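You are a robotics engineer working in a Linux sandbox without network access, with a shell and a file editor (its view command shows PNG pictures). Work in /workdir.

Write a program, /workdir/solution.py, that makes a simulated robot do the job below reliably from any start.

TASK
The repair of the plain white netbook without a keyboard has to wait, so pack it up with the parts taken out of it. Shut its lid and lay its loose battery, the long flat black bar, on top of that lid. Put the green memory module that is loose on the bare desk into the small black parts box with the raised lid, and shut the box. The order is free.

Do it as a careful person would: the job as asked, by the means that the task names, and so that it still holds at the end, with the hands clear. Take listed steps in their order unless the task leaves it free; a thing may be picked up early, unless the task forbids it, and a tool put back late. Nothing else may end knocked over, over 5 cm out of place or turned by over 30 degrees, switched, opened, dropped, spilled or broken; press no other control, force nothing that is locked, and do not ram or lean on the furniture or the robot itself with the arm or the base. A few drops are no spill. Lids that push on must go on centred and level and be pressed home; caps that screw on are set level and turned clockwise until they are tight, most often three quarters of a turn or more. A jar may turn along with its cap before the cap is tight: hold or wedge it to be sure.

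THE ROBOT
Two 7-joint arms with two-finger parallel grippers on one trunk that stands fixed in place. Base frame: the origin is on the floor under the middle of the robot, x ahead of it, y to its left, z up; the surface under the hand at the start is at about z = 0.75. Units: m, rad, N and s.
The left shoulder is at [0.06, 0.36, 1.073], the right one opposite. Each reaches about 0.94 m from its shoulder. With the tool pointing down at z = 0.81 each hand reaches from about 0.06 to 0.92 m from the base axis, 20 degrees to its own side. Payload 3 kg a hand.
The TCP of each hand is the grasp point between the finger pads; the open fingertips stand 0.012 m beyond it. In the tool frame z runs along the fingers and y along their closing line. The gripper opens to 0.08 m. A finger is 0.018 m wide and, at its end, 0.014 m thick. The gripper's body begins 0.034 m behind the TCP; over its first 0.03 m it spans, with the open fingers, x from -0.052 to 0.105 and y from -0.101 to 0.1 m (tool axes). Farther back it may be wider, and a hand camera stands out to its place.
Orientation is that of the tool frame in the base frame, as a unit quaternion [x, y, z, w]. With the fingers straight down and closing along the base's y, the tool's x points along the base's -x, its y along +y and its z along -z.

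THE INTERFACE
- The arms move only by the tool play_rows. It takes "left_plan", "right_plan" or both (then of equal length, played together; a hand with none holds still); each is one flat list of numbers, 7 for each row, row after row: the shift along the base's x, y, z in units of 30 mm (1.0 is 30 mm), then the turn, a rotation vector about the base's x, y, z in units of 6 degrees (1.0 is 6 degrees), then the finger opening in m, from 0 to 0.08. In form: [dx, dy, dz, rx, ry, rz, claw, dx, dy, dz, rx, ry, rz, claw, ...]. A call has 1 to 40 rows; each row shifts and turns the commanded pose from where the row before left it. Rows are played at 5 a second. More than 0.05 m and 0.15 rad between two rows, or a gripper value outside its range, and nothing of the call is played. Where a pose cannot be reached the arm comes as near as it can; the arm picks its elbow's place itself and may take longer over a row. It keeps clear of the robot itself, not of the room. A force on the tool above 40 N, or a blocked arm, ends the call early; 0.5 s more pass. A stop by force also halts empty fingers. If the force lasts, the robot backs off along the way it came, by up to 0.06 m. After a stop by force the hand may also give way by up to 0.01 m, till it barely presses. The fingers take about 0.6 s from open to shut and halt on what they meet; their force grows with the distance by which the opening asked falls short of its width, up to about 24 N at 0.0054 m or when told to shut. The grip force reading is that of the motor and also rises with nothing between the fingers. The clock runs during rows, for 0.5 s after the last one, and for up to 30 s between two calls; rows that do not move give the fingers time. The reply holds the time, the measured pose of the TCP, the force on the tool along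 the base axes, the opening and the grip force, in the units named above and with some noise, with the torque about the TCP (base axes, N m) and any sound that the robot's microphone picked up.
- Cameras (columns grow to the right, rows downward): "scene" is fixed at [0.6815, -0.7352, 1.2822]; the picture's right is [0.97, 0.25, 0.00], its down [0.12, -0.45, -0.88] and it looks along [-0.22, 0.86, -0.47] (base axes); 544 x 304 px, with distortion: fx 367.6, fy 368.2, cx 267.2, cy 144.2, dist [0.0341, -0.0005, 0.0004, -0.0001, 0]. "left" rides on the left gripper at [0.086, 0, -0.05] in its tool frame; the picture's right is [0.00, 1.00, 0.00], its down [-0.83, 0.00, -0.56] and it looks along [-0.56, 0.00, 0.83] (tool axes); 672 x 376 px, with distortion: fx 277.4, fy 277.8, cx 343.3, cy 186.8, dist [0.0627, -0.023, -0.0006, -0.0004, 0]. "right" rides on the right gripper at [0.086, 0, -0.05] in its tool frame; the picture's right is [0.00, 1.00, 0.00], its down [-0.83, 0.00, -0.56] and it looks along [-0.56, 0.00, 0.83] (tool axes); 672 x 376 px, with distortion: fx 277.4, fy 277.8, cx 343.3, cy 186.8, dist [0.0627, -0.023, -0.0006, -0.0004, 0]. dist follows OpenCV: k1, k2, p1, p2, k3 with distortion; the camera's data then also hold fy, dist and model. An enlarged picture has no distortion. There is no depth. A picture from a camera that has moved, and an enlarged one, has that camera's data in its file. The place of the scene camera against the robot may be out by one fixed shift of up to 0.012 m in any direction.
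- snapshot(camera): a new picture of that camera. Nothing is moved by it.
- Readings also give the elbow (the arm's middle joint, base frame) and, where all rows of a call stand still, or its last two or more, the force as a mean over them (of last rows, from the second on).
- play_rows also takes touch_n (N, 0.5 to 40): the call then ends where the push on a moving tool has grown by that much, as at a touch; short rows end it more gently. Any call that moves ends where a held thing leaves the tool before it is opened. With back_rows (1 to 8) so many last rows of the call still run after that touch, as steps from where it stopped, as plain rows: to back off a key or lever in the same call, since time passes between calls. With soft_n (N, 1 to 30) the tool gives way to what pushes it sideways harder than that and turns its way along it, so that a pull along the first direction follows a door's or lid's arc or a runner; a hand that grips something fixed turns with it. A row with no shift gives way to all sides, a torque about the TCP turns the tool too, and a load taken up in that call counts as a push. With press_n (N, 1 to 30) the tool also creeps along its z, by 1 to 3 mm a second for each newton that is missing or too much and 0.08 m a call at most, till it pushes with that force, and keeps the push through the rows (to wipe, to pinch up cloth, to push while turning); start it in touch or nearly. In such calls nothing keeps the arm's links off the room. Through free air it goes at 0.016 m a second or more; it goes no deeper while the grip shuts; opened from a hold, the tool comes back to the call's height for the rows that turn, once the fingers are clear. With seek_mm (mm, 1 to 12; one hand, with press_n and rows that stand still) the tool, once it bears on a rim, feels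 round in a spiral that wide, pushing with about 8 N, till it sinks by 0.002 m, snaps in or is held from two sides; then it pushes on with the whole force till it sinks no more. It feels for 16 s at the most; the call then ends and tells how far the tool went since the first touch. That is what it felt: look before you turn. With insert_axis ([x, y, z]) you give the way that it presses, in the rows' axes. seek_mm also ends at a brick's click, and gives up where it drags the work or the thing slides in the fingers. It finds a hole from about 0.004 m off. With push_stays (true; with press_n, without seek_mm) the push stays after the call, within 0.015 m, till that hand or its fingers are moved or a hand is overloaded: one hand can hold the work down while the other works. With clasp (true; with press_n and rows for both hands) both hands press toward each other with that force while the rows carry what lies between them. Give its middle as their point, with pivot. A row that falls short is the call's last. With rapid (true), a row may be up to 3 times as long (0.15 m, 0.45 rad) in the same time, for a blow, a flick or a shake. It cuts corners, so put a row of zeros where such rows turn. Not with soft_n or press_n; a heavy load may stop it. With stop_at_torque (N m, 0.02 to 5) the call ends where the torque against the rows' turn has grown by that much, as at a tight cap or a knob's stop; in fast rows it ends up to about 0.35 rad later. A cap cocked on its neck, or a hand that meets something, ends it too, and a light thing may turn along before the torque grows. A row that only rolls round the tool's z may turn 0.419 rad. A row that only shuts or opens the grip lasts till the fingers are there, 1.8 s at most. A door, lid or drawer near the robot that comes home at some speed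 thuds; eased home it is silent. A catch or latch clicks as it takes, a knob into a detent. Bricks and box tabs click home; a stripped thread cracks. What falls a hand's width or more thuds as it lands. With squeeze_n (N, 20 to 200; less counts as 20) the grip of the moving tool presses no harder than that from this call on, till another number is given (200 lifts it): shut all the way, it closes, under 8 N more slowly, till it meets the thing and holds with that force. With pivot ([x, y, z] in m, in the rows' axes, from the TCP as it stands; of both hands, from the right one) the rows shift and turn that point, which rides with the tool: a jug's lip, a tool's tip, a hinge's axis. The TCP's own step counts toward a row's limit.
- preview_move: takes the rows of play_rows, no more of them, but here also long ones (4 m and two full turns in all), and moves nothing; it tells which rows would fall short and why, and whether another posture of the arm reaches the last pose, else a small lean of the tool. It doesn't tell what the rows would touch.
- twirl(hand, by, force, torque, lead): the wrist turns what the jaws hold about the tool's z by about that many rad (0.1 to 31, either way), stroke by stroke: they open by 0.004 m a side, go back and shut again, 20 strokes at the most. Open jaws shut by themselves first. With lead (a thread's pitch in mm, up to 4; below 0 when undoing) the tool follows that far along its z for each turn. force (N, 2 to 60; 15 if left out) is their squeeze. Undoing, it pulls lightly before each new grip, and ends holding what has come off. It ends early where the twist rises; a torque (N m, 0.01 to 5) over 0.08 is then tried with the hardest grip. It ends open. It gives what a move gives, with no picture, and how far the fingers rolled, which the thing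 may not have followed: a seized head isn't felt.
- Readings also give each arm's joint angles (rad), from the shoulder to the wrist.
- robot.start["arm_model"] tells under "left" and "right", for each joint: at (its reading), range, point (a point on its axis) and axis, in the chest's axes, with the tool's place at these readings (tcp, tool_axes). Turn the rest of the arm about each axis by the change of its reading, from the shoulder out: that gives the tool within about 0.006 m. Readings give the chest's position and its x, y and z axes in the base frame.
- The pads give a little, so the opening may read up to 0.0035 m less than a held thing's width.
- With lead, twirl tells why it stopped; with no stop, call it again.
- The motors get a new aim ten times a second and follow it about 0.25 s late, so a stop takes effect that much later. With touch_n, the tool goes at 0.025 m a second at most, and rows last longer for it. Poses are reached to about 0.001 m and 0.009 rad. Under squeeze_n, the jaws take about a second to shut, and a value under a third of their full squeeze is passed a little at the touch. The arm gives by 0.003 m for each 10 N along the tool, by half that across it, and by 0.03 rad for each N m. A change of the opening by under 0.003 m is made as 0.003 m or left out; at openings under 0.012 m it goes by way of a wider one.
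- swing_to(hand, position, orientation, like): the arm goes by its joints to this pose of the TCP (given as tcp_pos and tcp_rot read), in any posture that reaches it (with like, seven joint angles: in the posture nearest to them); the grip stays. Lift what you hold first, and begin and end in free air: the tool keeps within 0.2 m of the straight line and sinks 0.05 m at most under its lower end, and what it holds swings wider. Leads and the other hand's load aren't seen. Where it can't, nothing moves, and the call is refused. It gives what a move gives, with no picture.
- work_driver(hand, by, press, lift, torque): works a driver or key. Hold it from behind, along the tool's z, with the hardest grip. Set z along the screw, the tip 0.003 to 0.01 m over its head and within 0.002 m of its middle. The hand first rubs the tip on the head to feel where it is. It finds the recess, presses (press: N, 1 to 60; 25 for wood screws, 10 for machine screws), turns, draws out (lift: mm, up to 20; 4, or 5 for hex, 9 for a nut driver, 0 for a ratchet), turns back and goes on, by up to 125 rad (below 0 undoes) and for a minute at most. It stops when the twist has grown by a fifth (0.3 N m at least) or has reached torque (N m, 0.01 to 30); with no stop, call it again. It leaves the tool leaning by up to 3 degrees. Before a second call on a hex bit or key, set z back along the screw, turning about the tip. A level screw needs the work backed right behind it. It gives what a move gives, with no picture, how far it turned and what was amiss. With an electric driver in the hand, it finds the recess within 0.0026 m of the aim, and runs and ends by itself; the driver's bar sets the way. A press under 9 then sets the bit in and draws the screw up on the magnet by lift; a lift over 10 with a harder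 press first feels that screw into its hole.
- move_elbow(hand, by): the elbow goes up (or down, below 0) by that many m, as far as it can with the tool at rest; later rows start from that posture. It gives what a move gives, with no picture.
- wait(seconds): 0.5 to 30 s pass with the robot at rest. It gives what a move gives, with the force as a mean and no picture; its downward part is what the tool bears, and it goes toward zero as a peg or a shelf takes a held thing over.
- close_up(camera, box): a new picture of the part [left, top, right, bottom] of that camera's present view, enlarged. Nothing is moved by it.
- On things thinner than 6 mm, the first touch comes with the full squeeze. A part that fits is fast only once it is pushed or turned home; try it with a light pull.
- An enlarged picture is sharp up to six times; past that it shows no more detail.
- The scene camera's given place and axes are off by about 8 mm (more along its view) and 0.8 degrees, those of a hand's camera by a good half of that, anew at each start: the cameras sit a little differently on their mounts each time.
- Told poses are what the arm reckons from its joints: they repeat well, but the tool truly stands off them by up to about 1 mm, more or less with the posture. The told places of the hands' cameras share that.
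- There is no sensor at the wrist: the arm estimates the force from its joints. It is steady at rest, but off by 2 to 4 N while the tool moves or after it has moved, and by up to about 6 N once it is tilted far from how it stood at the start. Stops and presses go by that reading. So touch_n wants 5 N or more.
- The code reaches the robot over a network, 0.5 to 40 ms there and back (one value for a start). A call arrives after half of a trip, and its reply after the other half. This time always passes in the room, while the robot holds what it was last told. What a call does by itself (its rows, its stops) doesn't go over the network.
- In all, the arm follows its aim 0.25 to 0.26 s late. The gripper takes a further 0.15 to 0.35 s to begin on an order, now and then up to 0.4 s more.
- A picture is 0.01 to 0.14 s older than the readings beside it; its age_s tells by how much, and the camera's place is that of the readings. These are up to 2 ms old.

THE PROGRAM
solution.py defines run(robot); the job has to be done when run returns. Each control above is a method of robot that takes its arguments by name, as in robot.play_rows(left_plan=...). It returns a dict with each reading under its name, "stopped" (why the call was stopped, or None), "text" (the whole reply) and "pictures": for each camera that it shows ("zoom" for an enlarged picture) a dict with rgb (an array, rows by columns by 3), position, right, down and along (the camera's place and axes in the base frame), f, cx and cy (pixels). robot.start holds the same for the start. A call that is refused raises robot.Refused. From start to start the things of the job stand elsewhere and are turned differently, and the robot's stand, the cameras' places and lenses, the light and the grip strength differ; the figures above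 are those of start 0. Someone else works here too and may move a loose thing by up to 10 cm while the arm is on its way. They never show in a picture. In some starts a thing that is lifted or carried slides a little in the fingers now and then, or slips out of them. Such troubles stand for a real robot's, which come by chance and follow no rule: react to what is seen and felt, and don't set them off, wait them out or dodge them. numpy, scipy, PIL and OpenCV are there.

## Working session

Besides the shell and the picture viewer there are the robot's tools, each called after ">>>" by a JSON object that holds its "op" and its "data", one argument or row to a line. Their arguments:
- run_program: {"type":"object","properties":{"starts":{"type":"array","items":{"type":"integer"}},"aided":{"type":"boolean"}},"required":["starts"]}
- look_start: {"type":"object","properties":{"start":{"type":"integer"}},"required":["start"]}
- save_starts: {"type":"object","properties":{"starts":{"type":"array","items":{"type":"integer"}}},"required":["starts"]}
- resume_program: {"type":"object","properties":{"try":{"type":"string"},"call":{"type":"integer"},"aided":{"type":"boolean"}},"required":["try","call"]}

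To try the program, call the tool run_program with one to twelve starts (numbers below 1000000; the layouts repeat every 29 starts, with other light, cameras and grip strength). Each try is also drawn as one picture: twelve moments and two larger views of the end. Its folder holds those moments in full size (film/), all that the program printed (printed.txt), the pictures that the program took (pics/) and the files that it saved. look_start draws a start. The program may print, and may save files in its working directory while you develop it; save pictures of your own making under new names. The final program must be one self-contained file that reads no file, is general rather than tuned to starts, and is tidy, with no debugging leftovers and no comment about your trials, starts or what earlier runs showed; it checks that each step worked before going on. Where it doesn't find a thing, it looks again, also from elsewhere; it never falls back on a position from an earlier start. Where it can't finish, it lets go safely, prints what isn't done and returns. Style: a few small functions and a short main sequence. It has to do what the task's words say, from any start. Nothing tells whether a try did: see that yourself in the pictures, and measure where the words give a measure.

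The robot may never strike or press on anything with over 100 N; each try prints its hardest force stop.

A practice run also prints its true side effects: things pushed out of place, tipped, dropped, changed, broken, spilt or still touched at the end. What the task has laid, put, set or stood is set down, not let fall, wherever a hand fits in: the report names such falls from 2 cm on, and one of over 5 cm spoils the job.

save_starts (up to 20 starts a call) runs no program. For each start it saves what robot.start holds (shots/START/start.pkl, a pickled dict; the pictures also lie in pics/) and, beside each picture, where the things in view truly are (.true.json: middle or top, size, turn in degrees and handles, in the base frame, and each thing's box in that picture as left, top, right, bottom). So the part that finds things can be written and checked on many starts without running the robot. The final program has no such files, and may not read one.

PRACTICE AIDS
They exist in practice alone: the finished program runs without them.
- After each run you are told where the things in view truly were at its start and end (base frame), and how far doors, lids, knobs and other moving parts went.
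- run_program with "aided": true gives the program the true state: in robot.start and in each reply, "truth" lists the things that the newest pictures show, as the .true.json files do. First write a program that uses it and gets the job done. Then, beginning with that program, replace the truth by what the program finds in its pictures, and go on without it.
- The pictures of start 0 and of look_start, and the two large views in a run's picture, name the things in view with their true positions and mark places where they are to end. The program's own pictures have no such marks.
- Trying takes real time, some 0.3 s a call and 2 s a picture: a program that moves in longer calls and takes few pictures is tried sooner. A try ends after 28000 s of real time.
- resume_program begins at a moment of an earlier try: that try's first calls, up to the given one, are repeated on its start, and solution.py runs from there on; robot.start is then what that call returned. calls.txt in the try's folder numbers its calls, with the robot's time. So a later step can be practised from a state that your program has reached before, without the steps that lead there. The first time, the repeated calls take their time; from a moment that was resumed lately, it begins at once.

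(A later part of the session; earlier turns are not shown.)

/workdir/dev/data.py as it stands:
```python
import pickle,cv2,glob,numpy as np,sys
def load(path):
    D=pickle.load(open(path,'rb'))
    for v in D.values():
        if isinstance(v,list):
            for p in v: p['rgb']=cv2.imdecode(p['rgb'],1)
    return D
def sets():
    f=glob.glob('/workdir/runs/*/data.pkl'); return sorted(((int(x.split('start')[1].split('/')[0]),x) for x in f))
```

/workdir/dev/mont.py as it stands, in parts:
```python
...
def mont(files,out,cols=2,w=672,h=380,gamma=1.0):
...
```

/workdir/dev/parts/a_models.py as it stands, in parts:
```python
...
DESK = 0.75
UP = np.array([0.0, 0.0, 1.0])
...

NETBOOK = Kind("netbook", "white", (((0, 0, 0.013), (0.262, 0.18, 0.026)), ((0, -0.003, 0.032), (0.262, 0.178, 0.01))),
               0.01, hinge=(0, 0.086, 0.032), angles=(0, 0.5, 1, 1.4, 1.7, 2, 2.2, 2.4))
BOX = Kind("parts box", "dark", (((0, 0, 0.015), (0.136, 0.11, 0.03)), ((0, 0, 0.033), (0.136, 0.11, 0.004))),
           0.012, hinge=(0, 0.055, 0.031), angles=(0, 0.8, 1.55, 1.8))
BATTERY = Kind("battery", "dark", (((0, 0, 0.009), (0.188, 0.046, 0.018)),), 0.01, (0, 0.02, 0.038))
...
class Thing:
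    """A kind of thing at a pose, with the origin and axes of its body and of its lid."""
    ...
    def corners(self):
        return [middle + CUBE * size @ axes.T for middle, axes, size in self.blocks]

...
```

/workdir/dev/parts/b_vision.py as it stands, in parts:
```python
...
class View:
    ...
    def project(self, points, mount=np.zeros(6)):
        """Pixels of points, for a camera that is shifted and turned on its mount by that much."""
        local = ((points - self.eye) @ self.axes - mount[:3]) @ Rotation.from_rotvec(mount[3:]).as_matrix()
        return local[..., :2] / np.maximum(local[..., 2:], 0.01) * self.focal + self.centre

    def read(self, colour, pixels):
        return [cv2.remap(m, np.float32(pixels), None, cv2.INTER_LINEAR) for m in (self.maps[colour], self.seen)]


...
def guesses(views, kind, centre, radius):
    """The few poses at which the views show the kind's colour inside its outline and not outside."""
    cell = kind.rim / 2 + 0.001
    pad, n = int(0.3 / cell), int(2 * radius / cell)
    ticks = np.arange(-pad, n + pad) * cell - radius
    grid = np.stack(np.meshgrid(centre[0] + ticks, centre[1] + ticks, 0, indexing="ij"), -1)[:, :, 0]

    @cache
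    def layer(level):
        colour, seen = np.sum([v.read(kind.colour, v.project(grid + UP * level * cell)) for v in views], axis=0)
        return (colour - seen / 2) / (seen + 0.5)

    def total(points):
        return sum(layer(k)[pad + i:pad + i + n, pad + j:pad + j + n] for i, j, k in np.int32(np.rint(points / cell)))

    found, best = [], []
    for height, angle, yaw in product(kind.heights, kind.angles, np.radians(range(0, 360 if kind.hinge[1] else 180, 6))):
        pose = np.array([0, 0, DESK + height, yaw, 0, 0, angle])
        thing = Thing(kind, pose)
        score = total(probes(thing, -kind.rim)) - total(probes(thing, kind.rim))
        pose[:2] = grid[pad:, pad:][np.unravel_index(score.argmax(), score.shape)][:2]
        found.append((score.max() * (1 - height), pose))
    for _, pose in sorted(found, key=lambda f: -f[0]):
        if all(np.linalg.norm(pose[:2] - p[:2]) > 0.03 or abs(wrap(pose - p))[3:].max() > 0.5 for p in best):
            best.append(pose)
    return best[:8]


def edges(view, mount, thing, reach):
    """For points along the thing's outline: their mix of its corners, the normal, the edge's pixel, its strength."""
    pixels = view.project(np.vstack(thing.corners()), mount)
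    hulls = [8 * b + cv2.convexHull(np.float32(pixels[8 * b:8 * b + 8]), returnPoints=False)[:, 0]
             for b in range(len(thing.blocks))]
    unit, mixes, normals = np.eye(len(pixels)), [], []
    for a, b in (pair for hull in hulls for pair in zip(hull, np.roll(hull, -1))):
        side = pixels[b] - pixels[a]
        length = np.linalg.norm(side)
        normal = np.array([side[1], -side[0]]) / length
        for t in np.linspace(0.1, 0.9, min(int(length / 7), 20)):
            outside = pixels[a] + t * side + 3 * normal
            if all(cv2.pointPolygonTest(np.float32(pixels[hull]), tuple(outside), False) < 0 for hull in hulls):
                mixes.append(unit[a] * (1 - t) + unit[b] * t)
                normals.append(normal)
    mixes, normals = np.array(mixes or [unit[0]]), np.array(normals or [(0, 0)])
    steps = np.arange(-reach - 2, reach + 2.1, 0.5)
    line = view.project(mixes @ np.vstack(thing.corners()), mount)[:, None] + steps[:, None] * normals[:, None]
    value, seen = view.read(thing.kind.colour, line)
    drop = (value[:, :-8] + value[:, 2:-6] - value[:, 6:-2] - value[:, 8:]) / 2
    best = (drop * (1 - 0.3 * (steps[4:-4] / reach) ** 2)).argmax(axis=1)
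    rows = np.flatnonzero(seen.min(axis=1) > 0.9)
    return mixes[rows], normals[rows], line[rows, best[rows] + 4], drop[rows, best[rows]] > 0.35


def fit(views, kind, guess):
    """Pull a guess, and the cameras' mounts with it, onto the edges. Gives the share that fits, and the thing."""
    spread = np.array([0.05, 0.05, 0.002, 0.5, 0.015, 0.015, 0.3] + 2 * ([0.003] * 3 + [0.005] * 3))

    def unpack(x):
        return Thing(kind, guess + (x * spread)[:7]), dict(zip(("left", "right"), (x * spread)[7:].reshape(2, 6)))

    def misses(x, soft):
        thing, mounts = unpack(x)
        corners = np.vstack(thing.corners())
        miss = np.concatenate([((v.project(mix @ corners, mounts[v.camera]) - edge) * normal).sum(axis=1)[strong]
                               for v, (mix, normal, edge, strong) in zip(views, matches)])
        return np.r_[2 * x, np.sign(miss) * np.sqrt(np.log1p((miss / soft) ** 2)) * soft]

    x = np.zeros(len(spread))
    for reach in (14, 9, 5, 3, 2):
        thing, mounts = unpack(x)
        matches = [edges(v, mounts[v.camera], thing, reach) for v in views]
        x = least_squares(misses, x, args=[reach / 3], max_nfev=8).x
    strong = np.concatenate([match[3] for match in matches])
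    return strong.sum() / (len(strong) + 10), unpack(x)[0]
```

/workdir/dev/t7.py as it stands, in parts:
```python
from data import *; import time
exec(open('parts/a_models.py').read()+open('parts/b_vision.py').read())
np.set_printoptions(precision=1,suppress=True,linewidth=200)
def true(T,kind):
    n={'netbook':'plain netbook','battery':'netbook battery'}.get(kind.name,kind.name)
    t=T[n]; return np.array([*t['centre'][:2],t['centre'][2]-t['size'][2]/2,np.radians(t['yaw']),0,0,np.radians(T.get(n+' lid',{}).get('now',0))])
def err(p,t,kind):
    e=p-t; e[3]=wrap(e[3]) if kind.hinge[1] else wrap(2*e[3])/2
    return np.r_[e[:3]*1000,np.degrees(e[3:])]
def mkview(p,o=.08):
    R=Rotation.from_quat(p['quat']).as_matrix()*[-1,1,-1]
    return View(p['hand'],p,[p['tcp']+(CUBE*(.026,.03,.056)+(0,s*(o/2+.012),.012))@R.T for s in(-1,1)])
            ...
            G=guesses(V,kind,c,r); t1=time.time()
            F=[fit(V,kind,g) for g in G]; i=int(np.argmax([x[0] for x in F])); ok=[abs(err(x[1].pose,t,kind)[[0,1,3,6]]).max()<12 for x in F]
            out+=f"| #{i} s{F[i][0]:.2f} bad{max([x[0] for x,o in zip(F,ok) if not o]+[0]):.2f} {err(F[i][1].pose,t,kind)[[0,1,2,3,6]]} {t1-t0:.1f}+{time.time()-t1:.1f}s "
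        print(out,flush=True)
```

```bash
cd /workdir/dev; cat > t8.py <<'E'
from t7 import *
S=[load(f) for n,f in sets()[::2]]
for D in S: D['V']=[mkview(p) for p in D['net']+D['over'][:3]]
def calib(kind,VV,TT):
    p=np.array(kind.blocks,float).ravel(); n=len(VV); x=np.zeros(12+12*n); sp=np.array(([.003]*3+[.005]*3)*2)
    def th(x,t): return Thing(kind._replace(blocks=(p+x[:12]*.01).reshape(2,2,3)),t)
    def mo(x,i): return dict(zip(('left','right'),(x[12+12*i:24+12*i]*sp).reshape(2,6)))
    for reach in (12,8,5,3,2):
        M=[[edges(v,mo(x,i)[v.camera],th(x,TT[i]),reach) for v in VV[i]] for i in range(n)]
        def f(x):
            out=[x*np.r_[[1]*12,[3]*12*n]]
            for i in range(n):
                c=np.vstack(th(x,TT[i]).corners())
                for v,(mix,no,e,s) in zip(VV[i],M[i]):
                    m=((v.project(mix@c,mo(x,i)[v.camera])-e)*no).sum(1)[s]; out.append(np.sign(m)*np.sqrt(np.log1p((m/(reach/3))**2))*reach/3)
            return np.concatenate(out)
        x=least_squares(f,x,max_nfev=6).x
    print(np.array2string((p+x[:12]*.01).reshape(2,2,3),precision=4), np.mean(np.concatenate([m[3] for a in M for m in a])))
calib(NETBOOK,[D['V'] for D in S],[true(D['truth'],NETBOOK) for D in S])
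S=[load(f) for n,f in sets()]
calib(BOX,[[mkview(p) for p in D['box']] for D in S],[true(D['truth'],BOX) for D in S])
E
time python3 t8.py
```

```text
[[[ 0.0004 -0.007   0.0232]
  [ 0.2653  0.1688  0.0042]]

 [[ 0.0012 -0.0165  0.0291]
  [ 0.266   0.1515  0.0009]]] 0.6818270544602771
[[[-0.      0.0011  0.0209]
  [ 0.1346  0.1106  0.0157]]

 [[-0.0004 -0.0056  0.0329]
  [ 0.1328  0.0988  0.0033]]] 0.7740621048194464
real	0m29.464s
user	0m38.329s
sys	0m1.271s
```

```bash
cd /workdir/dev; python3 - <<'E'
import re
a=open('parts/a_models.py').read()
a=a.replace("(((0, 0, 0.013), (0.262, 0.18, 0.026)), ((0, -0.003, 0.032), (0.262, 0.178, 0.01)))","(((0, 0, 0.022), (0.265, 0.182, 0.006)), ((0, -0.003, 0.03), (0.265, 0.178, 0.003)))")
a=a.replace("(((0, 0, 0.015), (0.136, 0.11, 0.03)), ((0, 0, 0.033), (0.136, 0.11, 0.004)))","(((0, 0, 0.018), (0.135, 0.11, 0.022)), ((0, 0, 0.033), (0.134, 0.11, 0.004)))")
open('parts/a_models.py','w').write(a)
b=open('parts/b_vision.py').read()
b=b.replace("spread = np.array([0.05, 0.05, 0.002, 0.5,","spread = np.array([0.05, 0.05, 0.02 if kind.heights[-1] else 0.002, 0.5,")
b=b.replace("return strong.sum() / (len(strong) + 10), unpack(x)[0]","return strong.sum() - (~strong).sum() - x @ x, strong.sum() / (len(strong) + 10), unpack(x)[0]")
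open('parts/b_vision.py','w').write(b)
t=open('t7.py').read()
t=t.replace("x[1].pose","x[2].pose").replace("F[i][1].pose","F[i][2].pose").replace('s{F[i][0]:.2f} bad{max([x[0] for x,o in zip(F,ok) if not o]+[0]):.2f}','e{F[i][0]:.0f} s{F[i][1]:.2f} bad{max([x[0] for x,o in zip(F,ok) if not o]+[0]):.0f}').replace(' {t1-t0:.1f}+{time.time()-t1:.1f}s ',' ')
open('t7.py','w').write(t)
E
export OMP_NUM_THREADS=1; (python3 t7.py net,mod > /tmp/a.txt 2>&1 &  python3 t7.py box,bat >/tmp/b.txt 2>&1; wait); cat /tmp/a.txt /tmp/b.txt
```

```text
net   8 | #1 e361 s0.75 bad361 [ 186.7 -232.2    3.2  161.  -136.9] | #2 e253 s0.88 bad201 [-0.1  0.1  0.8 -0.3 -0.6] 
net  15 | #3 e316 s0.74 bad316 [ 187.6 -232.     4.1  161.3 -136.8] | #2 e253 s0.88 bad206 [ 0.3 -0.4 -0.4 -0.1 -0.8] 
net 101 | #3 e317 s0.74 bad317 [ 187.2 -232.3    6.5  161.3 -136.7] | #2 e258 s0.88 bad190 [-0.3 -1.6  0.4 -0.  -0.6] 
net 102 | #2 e319 s0.73 bad319 [ 186.3 -232.     3.8  160.8 -136.9] | #2 e255 s0.88 bad185 [-0.7  0.3  0.  -0.4 -0.6] 
net 103 | #3 e326 s0.74 bad326 [ 187.6 -232.2    4.7  161.1 -136.8] | #2 e260 s0.89 bad214 [-0.8 -0.3  0.4 -0.4 -0.7] 
net 104 | #3 e314 s0.74 bad314 [ 186.7 -231.9    5.9  161.4 -136.7] | #2 e250 s0.88 bad198 [-1.3 -0.6  0.6 -0.5 -0.5] 
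net 105 | #0 e323 s0.74 bad323 [ 188.1 -233.4    2.6  160.8 -136.9] | #2 e247 s0.87 bad197 [ 0.3  0.1  2.4 -0.  -0.4] 
net 106 | #3 e322 s0.74 bad322 [ 187.6 -232.9    3.1  161.  -136.9] | #2 e250 s0.88 bad175 [ 0.3  0.2  1.8 -0.2 -0.5] 
net 107 | #6 e343 s0.75 bad343 [ 187.6 -231.4    3.8  161.6 -136.9] | #2 e244 s0.88 bad193 [-0.3 -0.  -2.8 -0.3 -1.1] 
net 108 | #3 e406 s0.78 bad406 [ 187.5 -232.6    6.3  161.2 -136.8] | #2 e250 s0.88 bad201 [-0.1 -0.9  2.2 -0.2 -0.8] 
net 109 | #1 e416 s0.78 bad416 [ 187.5 -233.7    4.4  160.9 -136.9] | #2 e253 s0.88 bad203 [ 0.6 -1.4  0.5 -0.4 -0.6] 
net 110 | #0 e318 s0.74 bad318 [ 187.9 -233.     2.2  161.1 -137. ] | #2 e239 s0.87 bad144 [ 0.1 -0.8 -0.8  0.3 -0.7] 
net 111 | #0 e324 s0.74 bad324 [ 187.3 -232.6    2.5  160.9 -136.9] | #2 e251 s0.88 bad206 [ 0.5 -0.3 -1.1 -0.4 -0.8] 
net 112 | #3 e317 s0.74 bad317 [ 186.1 -232.7    5.2  161.  -136.7] | #2 e255 s0.88 bad201 [-1.4 -0.1  0.8 -0.9 -0.5] 
mod   8 | #0 e19 s0.59 bad0 [ 4.4 -1.   6.  -1.7 -0. ] | #0 e85 s0.90 bad0 [  0.9   0.1 -15.7   0.1   0. ] 
mod  15 | #0 e37 s0.74 bad0 [-1.3 -2.8  1.4 -0.2  0. ] | #0 e85 s0.90 bad0 [ 0.7 -0.8 -1.3  0.6  0. ] 
mod 101 | #0 e45 s0.76 bad0 [-6.3  0.8 -6.2  0.7  0. ] | #0 e93 s0.90 bad0 [0.6 0.8 1.9 0.  0. ] 
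mod 102 | #2 e48 s0.80 bad1 [-1.7  1.9 -3.7 -1.4 -0. ] | #2 e83 s0.90 bad0 [-0.2  0.2 -9.8 -1.  -0. ] 
mod 103 | #0 e25 s0.61 bad0 [-1.9 -0.4 -5.   1.5  0. ] | #0 e87 s0.90 bad0 [ 1.6  0.8 -8.5 -0.2  0. ] 
mod 104 | #1 e48 s0.80 bad3 [-3.1  2.4 -6.4  2.1  0. ] | #0 e86 s0.90 bad0 [ 2.2  0.8 -6.5  0.  -0. ] 
mod 105 | #1 e42 s0.75 bad0 [4.6 1.4 1.  2.1 0. ] | #0 e82 s0.89 bad0 [  1.4  -1.2 -17.3  -0.3   0. ] 
mod 106 | #2 e40 s0.75 bad0 [ 6.7 -3.7  3.3  1.2 -0. ] | #0 e78 s0.90 bad0 [  0.9  -0.7 -11.5   0.6  -0. ] 
mod 107 | #0 e47 s0.77 bad3 [ -5.1   3.7 -17.7   0.6  -0. ] | #0 e85 s0.90 bad0 [ 2.4  0.2 -8.8  0.3 -0. ] 
mod 108 | #0 e26 s0.62 bad0 [ 1.6 -2.1  7.2 -0.9  0. ] | #0 e86 s0.90 bad0 [ 0.7  0.9 -4.3  0.8 -0. ] 
mod 109 | #0 e35 s0.69 bad0 [-1.1 -1.8 -7.  -2.6 -0. ] | #0 e84 s0.90 bad0 [ 0.8 -0.5 -9.8 -0.4 -0. ] 
mod 110 | #0 e27 s0.65 bad0 [ -7.4  -1.5 -21.1  -0.1   0. ] | #0 e84 s0.90 bad0 [  0.9  -2.1 -17.8  -0.1   0. ] 
mod 111 | #0 e37 s0.71 bad0 [ -5.4  -1.8 -10.7   0.   -0. ] | #0 e86 s0.90 bad0 [ -0.7  -1.5 -13.8  -0.5   0. ] 
mod 112 | #0 e38 s0.73 bad0 [-8.  -1.9 -9.8  0.5 -0. ] | #2 e72 s0.85 bad0 [  0.   -2.5 -16.3   0.2  -0. ] 
box   8 | #7 e170 s0.68 bad170 [-310.    -7.4   -1.4   54.8 -102.9] | #2 e268 s0.81 bad247 [ 0.9  0.9 -3.4 -0.2  1. ] 
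box  15 | #0 e87 s0.64 bad87 [   0.3    2.1   -0.1 -179.2 -103.9] | #7 e377 s0.78 bad377 [  -1.4   -0.4   -0.   179.8 -104.4] 
box 101 | #1 e130 s0.72 bad130 [   2.2    1.8    0.8 -179.2 -108.5] | #1 e316 s0.73 bad316 [ -0.6   0.3   2.2 179.9 -96.4] 
box 102 | #1 e111 s0.66 bad111 [  -2.7   -2.3   -1.2   -0.5 -103.3] | #2 e300 s0.79 bad294 [-2.1 -0.4 -1.1 -0.9 -0.8] 
box 103 | #0 e133 s0.73 bad133 [   0.     0.1   -1.2   -0.2 -109.5] | #0 e339 s0.74 bad339 [   0.4    1.6    0.   179.6 -110.1] 
box 104 | #3 e77 s0.67 bad77 [  -1.9   -0.8    0.6 -179.5  -91.5] | #1 e273 s0.70 bad273 [ -1.1  -1.    2.    0.4 -92.3] 
box 105 | #1 e80 s0.72 bad80 [   1.7   -3.8   -2.3 -179.8 -106. ] | #0 e290 s0.73 bad290 [   1.    -1.3   -1.7    0.1 -107.7] 
box 106 | #1 e143 s0.85 bad143 [  -1.9   -0.3   -2.7  179.8 -108.6] | #0 e392 s0.80 bad392 [   1.5   -0.1   -2.6   -0.1 -108.6] 
box 107 | #0 e142 s0.77 bad142 [  -0.9    2.2   -0.9 -179.6 -104.2] | #0 e327 s0.75 bad327 [   0.4   -0.1   -1.4 -179.7 -104.1] 
box 108 | #5 e101 s0.61 bad101 [-256.5  -24.3    2.3  -69.1 -102.7] | #0 e325 s0.74 bad325 [   0.4    1.     1.  -179.2 -104.4] 
box 109 | #0 e105 s0.77 bad105 [  -0.4   -1.6   -0.   180.  -103.9] | #0 e366 s0.77 bad366 [   0.2   -0.9   -1.  -179.9 -104.2] 
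box 110 | #4 e20 s0.52 bad20 [ -20.    -0.9    1.4    0.4 -103.3] | #1 e267 s0.71 bad267 [  -1.4   -0.8   -2.9 -179.3 -104.8] 
box 111 | #0 e142 s0.79 bad142 [  -1.8    1.1   -2.3   -0.4 -105.7] | #1 e320 s0.74 bad320 [  -0.8    0.8   -3.2  179.2 -106.1] 
box 112 | #1 e163 s0.74 bad163 [  -1.1   -1.3    0.8    0.1 -103.4] | #1 e410 s0.81 bad410 [  -1.5   -0.6    0.6   -0.4 -103.4] 
bat   8 | #1 e183 s0.94 bad0 [ 0.  -0.5 -5.3 -0.2  0. ] | #0 e155 s0.94 bad3 [ -0.8  -0.2 -12.8   0.1   0. ] 
bat  15 | #1 e162 s0.94 bad17 [-0.3 -2.6 -6.2  0.2  0. ] | #1 e151 s0.94 bad0 [-0.4 -0.8  1.   0.4  0. ] 
bat 101 | #0 e166 s0.93 bad0 [-0.5 -1.7 -2.3 -0.5 -0. ] | #0 e158 s0.94 bad0 [-1.   0.7  5.4 -0.3  0. ] 
bat 102 | #1 e162 s0.92 bad0 [-3.1 -1.4 -7.5 -1.1 -0. ] | #0 e153 s0.94 bad0 [-1.6  0.1 -6.4 -0.8 -0. ] 
bat 103 | #0 e167 s0.93 bad11 [-1.5 -1.2 -7.7 -0.7  0. ] | #0 e158 s0.94 bad0 [ 0.1  0.4 -3.6 -0.6  0. ] 
bat 104 | #0 e179 s0.93 bad13 [-0.1  0.3 -0.3 -0.3 -0. ] | #1 e150 s0.92 bad0 [ 1.2  1.  -0.6  0.   0. ] 
bat 105 | #0 e163 s0.92 bad0 [-0.1 -1.7 -1.4 -0.8 -0. ] | #0 e152 s0.94 bad0 [  0.1  -1.6 -15.3  -0.4   0. ] 
bat 106 | #0 e167 s0.94 bad19 [ 0.4 -0.1 -0.6 -0.1  0. ] | #0 e147 s0.94 bad0 [  0.2  -0.6 -11.5  -0.1   0. ] 
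bat 107 | #0 e189 s0.95 bad10 [  1.3   0.  -11.2  -0.5   0. ] | #0 e157 s0.94 bad0 [ 0.9  1.2  1.1  0.  -0. ] 
bat 108 | #0 e180 s0.93 bad0 [ 1.6 -1.3  2.2 -0.2  0. ] | #1 e155 s0.94 bad0 [-0.3  0.9 -1.5  0.4 -0. ] 
bat 109 | #0 e178 s0.94 bad11 [ 1.1 -2.9 -3.9 -0.8  0. ] | #0 e153 s0.94 bad0 [-0.5 -0.7 -7.1 -0.2 -0. ] 
bat 110 | #0 e153 s0.92 bad16 [  0.4  -4.  -12.2  -0.3   0. ] | #0 e154 s0.94 bad0 [-0.1 -1.7 -9.9 -0.2  0. ] 
bat 111 | #0 e168 s0.94 bad0 [ -2.7  -3.2 -11.   -0.5   0. ] | #0 e155 s0.94 bad0 [-2.4 -1.2 -8.4 -0.4  0. ] 
bat 112 | #0 e167 s0.94 bad19 [-2.3 -3.3 -7.7 -0.3  0. ] | #1 e154 s0.94 bad0 [-1.9 -0.3 -1.5  0.  -0. ] 
```

```bash
cd /workdir/dev; python3 - <<'E'
b=open('parts/b_vision.py').read()
old=b[b.index("def edges("):b.index("    steps = np.arange(-reach")]
new='''def outline(pixels):
    """Points round the blocks with these corner pixels: each one's mix of the corners, and its outward normal."""
    blocks, unit, found = np.float32(pixels).reshape(-1, 8, 2), np.eye(len(pixels)), []
    for index, block in enumerate(blocks):
        hull = 8 * index + cv2.convexHull(block, returnPoints=False)[:, 0]
        others = [cv2.convexHull(other) for other in np.delete(blocks, index, axis=0)]
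        for a, b in zip(hull, np.roll(hull, -1)):
            side = pixels[b] - pixels[a]
            length = np.linalg.norm(side)
            for t in np.linspace(0.1, 0.9, min(int(length / 7), 20)):
                if all(cv2.pointPolygonTest(o, tuple(pixels[a] + t * side), True) < 6 * index - 3 for o in others):
                    found.append([*(unit[a] * (1 - t) + unit[b] * t), side[1] / length, -side[0] / length])
    return np.hsplit(np.array(found or [[*unit[0], 0, 0]]), [-2])


def edges(view, mount, thing, reach):
    """The seen points of the thing's outline, the pixel of the nearest edge for each, and whether that is strong."""
    mixes, normals = outline(view.project(np.vstack(thing.corners()), mount))
'''
b=b.replace(old,new)
open('parts/b_vision.py','w').write(b)
E
export OMP_NUM_THREADS=1; (python3 t7.py net > /tmp/a.txt 2>&1 &  python3 t7.py box >/tmp/b.txt 2>&1; wait); cat /tmp/a.txt /tmp/b.txt
```

```text
net   8 | #1 e162 s0.70 bad162 [ 185.4 -232.4    0.1  161.1 -133.6] | #2 e266 s0.88 bad102 [-0.3  0.1  0.8 -0.3 -0.3] 
net  15 | #4 e205 s0.86 bad154 [ 0.1 -1.   1.2 -0.2 -0.2] | #2 e256 s0.87 bad103 [ 0.1 -0.5 -0.4 -0.1 -0.6] 
net 101 | #4 e216 s0.87 bad146 [-1.  -2.   2.1 -0.1 -0.3] | #2 e268 s0.88 bad101 [-0.5 -1.7  0.4 -0.  -0.4] 
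net 102 | #4 e226 s0.87 bad151 [-0.7  0.8  0.4 -0.5 -0.5] | #2 e262 s0.88 bad98 [-0.8  0.2  0.  -0.4 -0.5] 
net 103 | #4 e233 s0.88 bad170 [ 0.1  0.8  1.4 -0.6 -0.6] | #2 e247 s0.85 bad108 [-0.8 -0.3  0.4 -0.4 -0.7] 
net 104 | #7 e201 s0.88 bad153 [-0.8  0.3  1.7 -0.6 -0.4] | #2 e256 s0.88 bad101 [-1.4 -0.6  0.5 -0.4 -0.4] 
net 105 | #4 e224 s0.88 bad153 [-0.6 -0.7  0.6  0.1 -0.2] | #2 e257 s0.87 bad100 [ 0.2  0.   2.4 -0.1 -0.3] 
net 106 | #4 e211 s0.86 bad156 [-0.6 -0.4  1.2 -0.1  0.1] | #2 e256 s0.88 bad94 [ 0.2  0.1  1.8 -0.2 -0.4] 
net 107 | #4 e174 s0.79 bad151 [ 0.2  0.3 -1.1 -0.4 -1.2] | #2 e244 s0.87 bad98 [-0.3 -0.  -2.8 -0.3 -1.1] 
net 108 | #4 e273 s0.85 bad182 [-0.2 -1.1  3.  -0.3 -0.4] | #2 e240 s0.85 bad100 [-0.1 -0.9  2.2 -0.2 -0.8] 
net 109 | #2 e287 s0.86 bad153 [ 0.6 -1.6  0.8 -0.6 -0.3] | #2 e245 s0.86 bad99 [ 0.6 -1.3  0.5 -0.4 -0.6] 
net 110 | #4 e222 s0.88 bad140 [-1.  -2.3 -0.9  0.3 -0.1] | #2 e237 s0.86 bad85 [ 0.1 -0.8 -0.8  0.3 -0.6] 
net 111 | #4 e230 s0.88 bad155 [ 0.7  0.1 -1.  -0.4 -0.3] | #2 e262 s0.88 bad103 [ 0.3 -0.5 -1.1 -0.4 -0.6] 
net 112 | #4 e222 s0.87 bad160 [-1.1  1.4  1.6 -0.8  0.3] | #2 e249 s0.86 bad100 [-1.4 -0.2  0.8 -0.9 -0.4] 
box   8 | #7 e81 s0.65 bad81 [-310.    -6.8   -2.    54.8 -100.3] | #2 e242 s0.74 bad144 [ 0.7  1.  -3.2 -0.1  0.9] 
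box  15 | #0 e63 s0.66 bad63 [  -0.1    2.4   -0.6 -179.1 -104.7] | #2 e307 s0.77 bad206 [-1.3 -0.3 -0.2  0.  -0.5] 
box 101 | #4 e83 s0.71 bad74 [ 1.5  0.8  1.  -0.5 -4.2] | #1 e156 s0.70 bad156 [  0.5   1.1  -0.3 179.7 -93.4] 
box 102 | #0 e77 s0.68 bad77 [  -3.8   -2.4   -1.4  179.6 -103.8] | #2 e266 s0.73 bad168 [-2.2 -0.4 -1.  -0.8 -1. ] 
box 103 | #4 e110 s0.71 bad81 [ 0.4  1.4 -0.8 -0.  -1.3] | #0 e201 s0.75 bad201 [   0.7    2.1   -0.5  179.6 -108.4] 
box 104 | #2 e69 s0.70 bad69 [ -4.9   0.1   0.9   0.4 -90.1] | #1 e102 s0.63 bad102 [ -0.5  -0.7   1.1   0.6 -91.2] 
box 105 | #1 e59 s0.75 bad59 [   0.2   -4.6   -2.2 -179.5 -104.7] | #2 e174 s0.66 bad172 [ 1.2 -1.5 -2.3 -0.4 -0. ] 
box 106 | #0 e83 s0.82 bad83 [  -2.2   -1.2   -3.2   -0.  -106.8] | #3 e342 s0.81 bad229 [ 1.2  0.8 -1.7  0.4 -0.1] 
box 107 | #1 e89 s0.78 bad89 [  -1.5    3.1   -0.7    0.2 -102.9] | #2 e260 s0.73 bad177 [ 1.3  0.1 -0.2  0.5 -0.9] 
box 108 | #4 e83 s0.66 bad83 [-255.6  -25.     1.5  111.3  -97.4] | #1 e181 s0.74 bad181 [   0.2   -0.4    0.9    0.9 -103.7] 
box 109 | #0 e70 s0.77 bad70 [   0.2   -1.2   -0.4 -180.  -103. ] | #2 e303 s0.76 bad196 [ 0.3 -1.   0.1 -0.1 -0.4] 
box 110 | #2 e49 s0.61 bad49 [  -5.8   -2.9   -1.2 -179.3 -104.5] | #4 e217 s0.69 bad142 [-1.5 -0.7 -2.1  0.5 -0.6] 
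box 111 | #0 e85 s0.77 bad85 [  -2.6    1.3   -2.1   -0.1 -105.7] | #5 e245 s0.70 bad158 [-1.   0.7 -2.1 -0.5 -1. ] 
box 112 | #0 e106 s0.76 bad106 [  -1.1   -1.8    0.7 -179.9 -104.9] | #2 e275 s0.73 bad223 [-0.9 -1.4  0.4 -0.2  0.5] 
```

```bash
cd /workdir/dev; sed -i 's/angles=(0, 0.5, 1, 1.4, 1.7, 2, 2.2, 2.4)/angles=(0.6, 1, 1.4, 1.7, 2, 2.2, 2.4)/; s/angles=(0, 0.8, 1.55, 1.8)/angles=(0.6, 1.1, 1.55, 1.8)/' parts/a_models.py
sed -i 's/F=\[fit(V,kind,g) for g in G\];/F=[fit(V,kind,g) for g in G]; F=[f for f in F if abs(f[2].angle)>.35 or not kind.hinge[1]];/' t7.py
export OMP_NUM_THREADS=1; (python3 t7.py net > /tmp/a.txt 2>&1 &  python3 t7.py box >/tmp/b.txt 2>&1; wait); cat /tmp/a.txt /tmp/b.txt
```

```text
net   8 | #1 e229 s0.86 bad133 [ 0.3  0.3  0.2 -0.3 -0.3] | #0 e266 s0.88 bad3 [-0.3  0.1  0.8 -0.3 -0.3] 
net  15 | #0 e205 s0.86 bad21 [ 0.1 -1.   1.2 -0.2 -0.2] | #0 e256 s0.87 bad48 [ 0.1 -0.5 -0.4 -0.1 -0.6] 
net 101 | #0 e216 s0.87 bad29 [-1.  -2.   2.1 -0.1 -0.3] | #0 e268 s0.88 bad11 [-0.5 -1.7  0.4 -0.  -0.4] 
net 102 | #0 e226 s0.87 bad60 [-0.7  0.8  0.4 -0.5 -0.5] | #0 e262 s0.88 bad25 [-0.8  0.2  0.  -0.4 -0.5] 
net 103 | #0 e233 s0.88 bad61 [ 0.1  0.8  1.4 -0.6 -0.6] | #0 e247 s0.85 bad9 [-0.8 -0.3  0.4 -0.4 -0.7] 
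net 104 | #0 e201 s0.88 bad31 [-0.8  0.3  1.7 -0.6 -0.4] | #1 e256 s0.88 bad23 [-1.4 -0.6  0.5 -0.4 -0.4] 
net 105 | #0 e224 s0.88 bad67 [-0.6 -0.7  0.6  0.1 -0.2] | #0 e257 s0.87 bad40 [ 0.2  0.   2.4 -0.1 -0.3] 
net 106 | #0 e211 s0.86 bad38 [-0.6 -0.4  1.2 -0.1  0.1] | #0 e256 s0.88 bad5 [ 0.2  0.1  1.8 -0.2 -0.4] 
net 107 | #0 e174 s0.79 bad34 [ 0.2  0.3 -1.1 -0.4 -1.2] | #0 e244 s0.87 bad29 [-0.3 -0.  -2.8 -0.3 -1.1] 
net 108 | #0 e273 s0.85 bad78 [-0.2 -1.1  3.  -0.3 -0.4] | #0 e240 s0.85 bad2 [-0.1 -0.9  2.2 -0.2 -0.8] 
net 109 | #0 e287 s0.86 bad13 [ 0.6 -1.6  0.8 -0.6 -0.3] | #0 e245 s0.86 bad24 [ 0.6 -1.3  0.5 -0.4 -0.6] 
net 110 | #0 e222 s0.88 bad33 [-1.  -2.3 -0.9  0.3 -0.1] | #0 e237 s0.86 bad9 [ 0.1 -0.8 -0.8  0.3 -0.6] 
net 111 | #0 e230 s0.88 bad34 [ 0.7  0.1 -1.  -0.4 -0.3] | #0 e262 s0.88 bad45 [ 0.3 -0.5 -1.1 -0.4 -0.6] 
net 112 | #0 e222 s0.87 bad45 [-1.1  1.4  1.6 -0.8  0.3] | #0 e249 s0.86 bad10 [-1.4 -0.2  0.8 -0.9 -0.4] 
box   8 | #4 e95 s0.82 bad51 [ 0.7  2.  -2.8 -0.6  2.6] | #0 e242 s0.74 bad0 [ 0.7  1.  -3.2 -0.1  0.9] 
box  15 | #2 e121 s0.72 bad7 [ 0.   1.7 -0.  -0.  -0.2] | #0 e307 s0.77 bad15 [-1.3 -0.3 -0.2  0.  -0.5] 
box 101 | #3 e96 s0.75 bad40 [ 2.6  1.6  0.6 -0.5 -1. ] | #2 e235 s0.71 bad0 [-1.3  0.9  2.5 -0.1 -0.3] 
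box 102 | #1 e132 s0.73 bad14 [-2.  -2.2 -1.5 -0.7 -1.1] | #0 e266 s0.73 bad0 [-2.2 -0.4 -1.  -0.8 -1. ] 
box 103 | #0 e110 s0.71 bad27 [ 0.4  1.4 -0.8 -0.  -1.3] | #0 e221 s0.68 bad0 [ 0.3  1.2 -0.6 -0.6 -0.8] 
box 104 | #3 e117 s0.77 bad42 [-2.8 -1.6  0.8  0.3 -3.7] | #0 e167 s0.65 bad0 [-1.3 -0.6  2.   0.4 -1. ] 
box 105 | #2 e22 s0.53 bad22 [-351.9   30.7   -2.9  140.7  -78.1] | #0 e174 s0.66 bad0 [ 1.2 -1.5 -2.3 -0.4 -0. ] 
box 106 | #0 e106 s0.79 bad25 [-2.3 -1.3 -2.8  0.3 -0.7] | #0 e342 s0.81 bad0 [ 1.2  0.8 -1.7  0.4 -0.1] 
box 107 | #3 e119 s0.76 bad48 [-1.4  2.1 -0.4  0.1 -0.8] | #1 e260 s0.73 bad30 [ 1.3  0.1 -0.2  0.5 -0.9] 
box 108 | #2 e60 s0.67 bad37 [ 1.2  1.7  0.9  1.4 -0.7] | #1 e175 s0.64 bad0 [0.5 0.9 1.2 1.  0.2] 
box 109 | #0 e41 s0.57 bad41 [-241.1   28.    -0.   -68.6  -77.6] | #0 e303 s0.76 bad0 [ 0.3 -1.   0.1 -0.1 -0.4] 
box 110 | #3 e-19 s0.46 bad0 [-245.6  -11.1   -1.1 -171.2  -34.6] | #0 e217 s0.69 bad0 [-1.5 -0.7 -2.1  0.5 -0.6] 
box 111 | #1 e111 s0.76 bad30 [-1.   1.4 -2.1 -0.2 -1.4] | #0 e245 s0.70 bad0 [-1.   0.7 -2.1 -0.5 -1. ] 
box 112 | #0 e111 s0.69 bad61 [-0.8 -2.6  1.3 -0.6 -1.8] | #0 e275 s0.73 bad46 [-0.9 -1.4  0.4 -0.2  0.5] 
```

```bash
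cd /workdir/dev; sed -i 's/return best\[:8\]/return best[:COUNT]/' parts/b_vision.py; cat > t9.py <<'E'
from t7 import *; import t7; from mont import mont
t7.COUNT=40; ims=[]
for n in (105,109,110):
    D=load(dict(sets())[n]); t=true(D['truth'],BOX); V=[mkview(p) for p in D['over']]
    G=guesses(V,BOX,(.6,0),.45); print(n,t)
    for i,g in enumerate(G):
        e=err(g,t,BOX)
        if abs(e[:2]).max()<60 or i<3: f=fit(V,BOX,g); print(i,e[[0,1,3,6]],round(f[0]),round(f[1],2),err(f[2].pose,t,BOX)[[0,1,3,6]])
    for v,p in zip(V,D['over']):
        c=v.project(t[:3]+UP*.04); a=p['rgb'][...,::-1].copy(); m=(np.dstack([v.maps['white'],v.maps['green'],v.maps['wood']])*255).astype(np.uint8)
        for b in Thing(BOX,t).corners(): cv2.polylines(m,[cv2.convexHull(np.int32(v.project(b)*16))],True,(0,255,0),1,16,4)
        ims.append(np.vstack([cv2.getRectSubPix(x,(180,180),(float(c[0]),float(c[1]))) for x in (a,m)]))
mont(ims,'/workdir/view/m.png',6,200,400)
E
python3 t9.py
```

```text
105 [ 0.8 -0.1  0.8  2.9  0.   0.   1.8]
0 [-25.  -2. -81. -70.] 24 0.58 [-18.4 -16.  -90.8 -90.7]
1 [-25.   -2.  -87.  -15.6] -2 0.47 [-13.8   2.2 -89.8 -22.3]
2 [-11.  -2.  -9. -70.] 48 0.71 [  -1.5   -5.5    0.5 -103.2]
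3 [-11.  -2. 177. -70.] 54 0.74 [  -0.4   -4.8 -179.7 -104.1]
4 [-18.   -2.  -51.  -41.4] -9 0.46 [-16.6 -18.4 -89.2 -22.9]
6 [ -18.   -2. -111.  -70.] 23 0.58 [-18.6 -16.2 -91.  -90.9]
7 [-11.  -2.  21. -70.] 48 0.71 [  -1.3   -5.2    0.5 -103.1]
8 [-4.  -9.  -3.  -1.3] 50 0.65 [-0.8 -4.5  0.3 -0.3]
9 [-18.  -9.  99. -70.] -18 0.42 [-17.3 -15.5  90.9 -96. ]
10 [ -18.   -9. -141.  -70.] -53 0.26 [ -15.7    3.6 -134.2  -93. ]
14 [-11.   -9.  -33.   -1.3] -46 0.31 [ -5.2 -20.9 -24.4  -7.8]
15 [-18.  -2.  69. -70.] -20 0.4 [-10.8  -0.4  90.3 -86.6]
17 [ -11.    -2.  -135.   -15.6] -68 0.24 [   0.3    9.4 -147.7  -29.2]
18 [-25.   -2.   93.  -15.6] -46 0.35 [-16.7 -13.4  89.9 -14. ]
22 [ 3.  -2.  27.  -1.3] 50 0.65 [-0.9 -4.4  0.3 -0.2]
24 [  -4.    -9.  -165.   -15.6] 6 0.5 [   1.7   -5.9 -179.   -29.1]
28 [-11.   -9.  165.   -1.3] 16 0.53 [   1.5   -5.7 -179.4   -1.9]
109 [ 0.8 -0.1  0.8 -0.2  0.   0.   1.7]
0 [-27.   12.   94.  -65.6] 44 0.65 [-10.5  13.9  90.7 -89. ]
1 [-251.    19.   -56.   -65.6] 41 0.57 [-241.1   28.   -68.6  -77.6]
2 [ -6.   -2.  172.  -65.6] 31 0.6 [   0.9    0.2 -179.9  -72. ]
3 [-20.   12.   88.  -11.2] 17 0.53 [-11.1  14.1  89.6 -17.7]
4 [-13.   12.   28.  -65.6] -22 0.38 [ -2.1  15.3  20.1 -84.9]
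5 [-13.   12.   40.  -11.2] 5 0.5 [  1.8  17.   24.9 -23.3]
6 [ -6.   12.  130.  -65.6] -32 0.34 [ -5.2   3.5 119.8 -86.3]
7 [  8.   -2.   70.  -11.2] 18 0.54 [-11.   14.3  89.6 -17.9]
8 [-13.   -2.   10.    3.1] 99 0.75 [-0.5 -1.9  0.7 -0.7]
10 [-20.   12.   64.  -65.6] 45 0.66 [-10.4  13.9  90.6 -88.9]
12 [-20.   12.  -98.  -65.6] 4 0.49 [-10.6  13.6 -90.8 -79.2]
14 [-20.   -2.   -2.  -65.6] 26 0.57 [ -0.8  -2.    0.2 -77.1]
17 [ -13.    12.  -134.   -65.6] -36 0.33 [ -14.7    9.  -143.5  -79.7]
18 [  1.    5.  130.  -11.2] -70 0.24 [ -9.9   3.4 136.1 -16. ]
19 [ -6.   -9.  178.    3.1] -33 0.39 [  -1.2   -3.2 -179.3   21.3]
22 [ -6.   -9.  -20.  -11.2] 98 0.75 [-0.6 -1.9  0.7 -0.8]
25 [ -6.    5.  -50.  -11.2] -58 0.31 [-10.7   0.2 -66.2  -8.1]
27 [-27.    5.  -80.  -11.2] -26 0.41 [-10.9  12.8 -90.1 -21.1]
29 [ 22.   -2.  -98.    3.1] -25 0.42 [-10.3  13.  -90.  -29.5]
110 [ 0.7 -0.   0.8  1.8  0.   0.   1.7]
0 [-14.   -6.  -83.  -65.6] -93 0.28 [ -5.4   1.9 -79.8 -68.1]
1 [ -21.     1.  -173.   -65.6] -18 0.46 [ -19.1   -5.6 -179.4  -97.9]
2 [-14.   -6.   97.  -65.6] -78 0.31 [ -3.4  -1.5  94.7 -71. ]
3 [-21.  -6.  13. -37.] -34 0.43 [-15.7  -1.2  -0.1 -22.8]
5 [-28.    1.  -17.  -65.6] -5 0.5 [ -16.    -4.2    0.5 -105.1]
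6 [ -7.  -13.  -77.    3.1] -143 0.25 [  2.   -9.8 -81.3   7.7]
7 [-14.    1.   49.  -65.6] -112 0.24 [-12.    2.3  51.2 -95.8]
8 [ -7.   -6.  -17.  -11.2] 79 0.65 [ 0.1 -0.5  0.4 -0.9]
9 [ -7. -20. -53. -37.] -137 0.22 [-14.6 -12.6 -54.3 -44.5]
11 [-14.   -6.   13.    3.1] -5 0.49 [-7.  -1.5  0.2  1.2]
12 [-14.   -6.   91.  -11.2] -159 0.26 [-20.5   7.8  90.3   6.5]
14 [-35.   -6.  133.  -65.6] -112 0.26 [-31.8  -6.5 137.8 -70.3]
15 [ -14.     1.  -131.   -65.6] -125 0.22 [  -7.7   -4.4 -130.1  -62.1]
16 [-7.  -6.  49.   3.1] -185 0.22 [-9.5 -0.7 47.8  7.9]
19 [ -7.  -13.  -47.    3.1] -169 0.22 [-11.7 -11.7 -56.8   3.3]
21 [  -7.   -20.  -107.     3.1] -152 0.26 [-15.9 -16.6 -90.4   3.3]
29 [ -14.   -13.  -155.     3.1] -171 0.21 [ -17.4   -0.2 -174.9    0.7]
30 [-14.    1.  151.    3.1] -164 0.22 [-18.6  -0.4 166.  -16.7]
```

View /workdir/view/m.png

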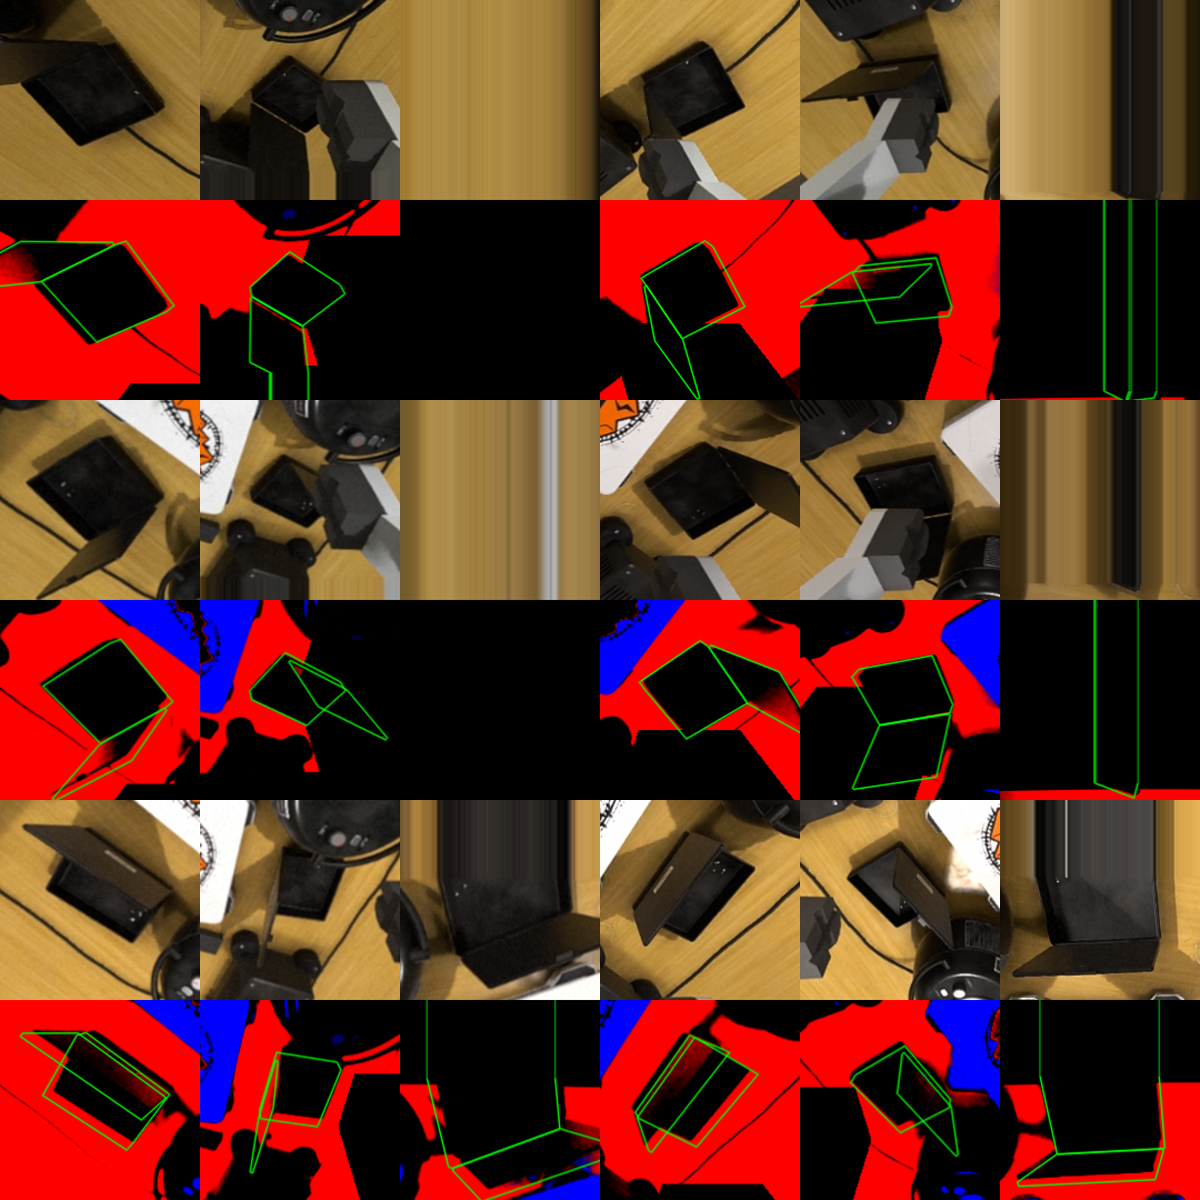

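```bash
cd /workdir/dev; sed -i 's/return best\[:COUNT\]/return best[:8]/' parts/b_vision.py; sed -i 's/angles=(0.6, 1, 1.4, 1.7, 2, 2.2, 2.4)/angles=(1.6, 1.8, 2, 2.2, 2.4)/; s/angles=(0.6, 1.1, 1.55, 1.8)/angles=(1.55, 1.8)/' parts/a_models.py
cat > t10.py <<'E'
from t7 import *; from mont import mont
ims=[]
for n in (101,105,107):
    D=load(dict(sets())[n]); V=[mkview(p) for t in('over','net','bat','box','mod') for p in D[t]]
    xs,ys=np.arange(.15,1.1,.005),np.arange(-.55,.55,.005); zs=np.arange(.005,.16,.01)
    grid=np.stack(np.meshgrid(xs,ys,DESK,indexing='ij'),-1)[:,:,0]
    t0=time.time()
    W=np.array([[sum(v.read(c,v.project(grid+UP*z))[0] for v in V) for c in('wood','white')] for z in zs]); print(time.time()-t0)
    for wh,thr in((0,1.5),(1,1.5),(1,2.5)):
        occ=W[:,0]+wh*W[:,1]*(zs>.04)[:,None,None]<thr
        H=np.cumprod(occ,axis=0).sum(0)*.01
        im=cv2.applyColorMap(np.uint8(H/.16*255),cv2.COLORMAP_TURBO)[::-1,::-1].copy()
        px=lambda p:(np.c_[(.55-p[:,1]),(1.1-p[:,0])]/.005).astype(np.int32)
        cv2.polylines(im,[cv2.convexHull(px(Thing(BOX,true(D['truth'],BOX)).corners()[0]))],True,(255,255,255))
        ims.append(im)
mont(ims,'/workdir/view/m.png',3,500,432)
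E
python3 t10.py; python3 t7.py box | cut -c1-60
```

```text
1.3259742259979248
1.348940134048462
1.28863525390625
box   8 | #1 e95 s0.82 bad43 [ 0.7  2.  -2.8 -0.6  2.6] | #0
box  15 | #1 e121 s0.72 bad0 [ 0.   1.7 -0.  -0.  -0.2] | #5
box 101 | #1 e96 s0.75 bad0 [ 2.6  1.6  0.6 -0.5 -1. ] | #0 
box 102 | #0 e133 s0.73 bad0 [-2.1 -2.2 -1.5 -0.7 -1.2] | #0
box 103 | #0 e110 s0.71 bad25 [ 0.4  1.4 -0.8 -0.  -1.3] | #
box 104 | #0 e115 s0.76 bad0 [-2.8 -1.6  0.8  0.3 -3.6] | #0
box 105 | #7 e50 s0.65 bad0 [-0.9 -4.4 -1.9  0.3 -0.2] | #5 
box 106 | #0 e106 s0.79 bad4 [-2.3 -1.3 -2.8  0.3 -0.7] | #0
box 107 | #0 e119 s0.76 bad48 [-1.4  2.1 -0.4  0.1 -0.8] | #
box 108 | #0 e60 s0.67 bad25 [ 1.2  1.7  0.9  1.4 -0.7] | #6
box 109 | #3 e99 s0.75 bad18 [-0.5 -1.9  0.1  0.7 -0.7] | #0
box 110 | #1 e79 s0.65 bad0 [ 0.2 -0.5 -3.2  0.4 -0.9] | #0 
box 111 | #4 e113 s0.77 bad26 [-1.1  1.5 -2.  -0.2 -1.5] | #
box 112 | #0 e111 s0.69 bad55 [-0.8 -2.6  1.3 -0.6 -1.8] | #
```

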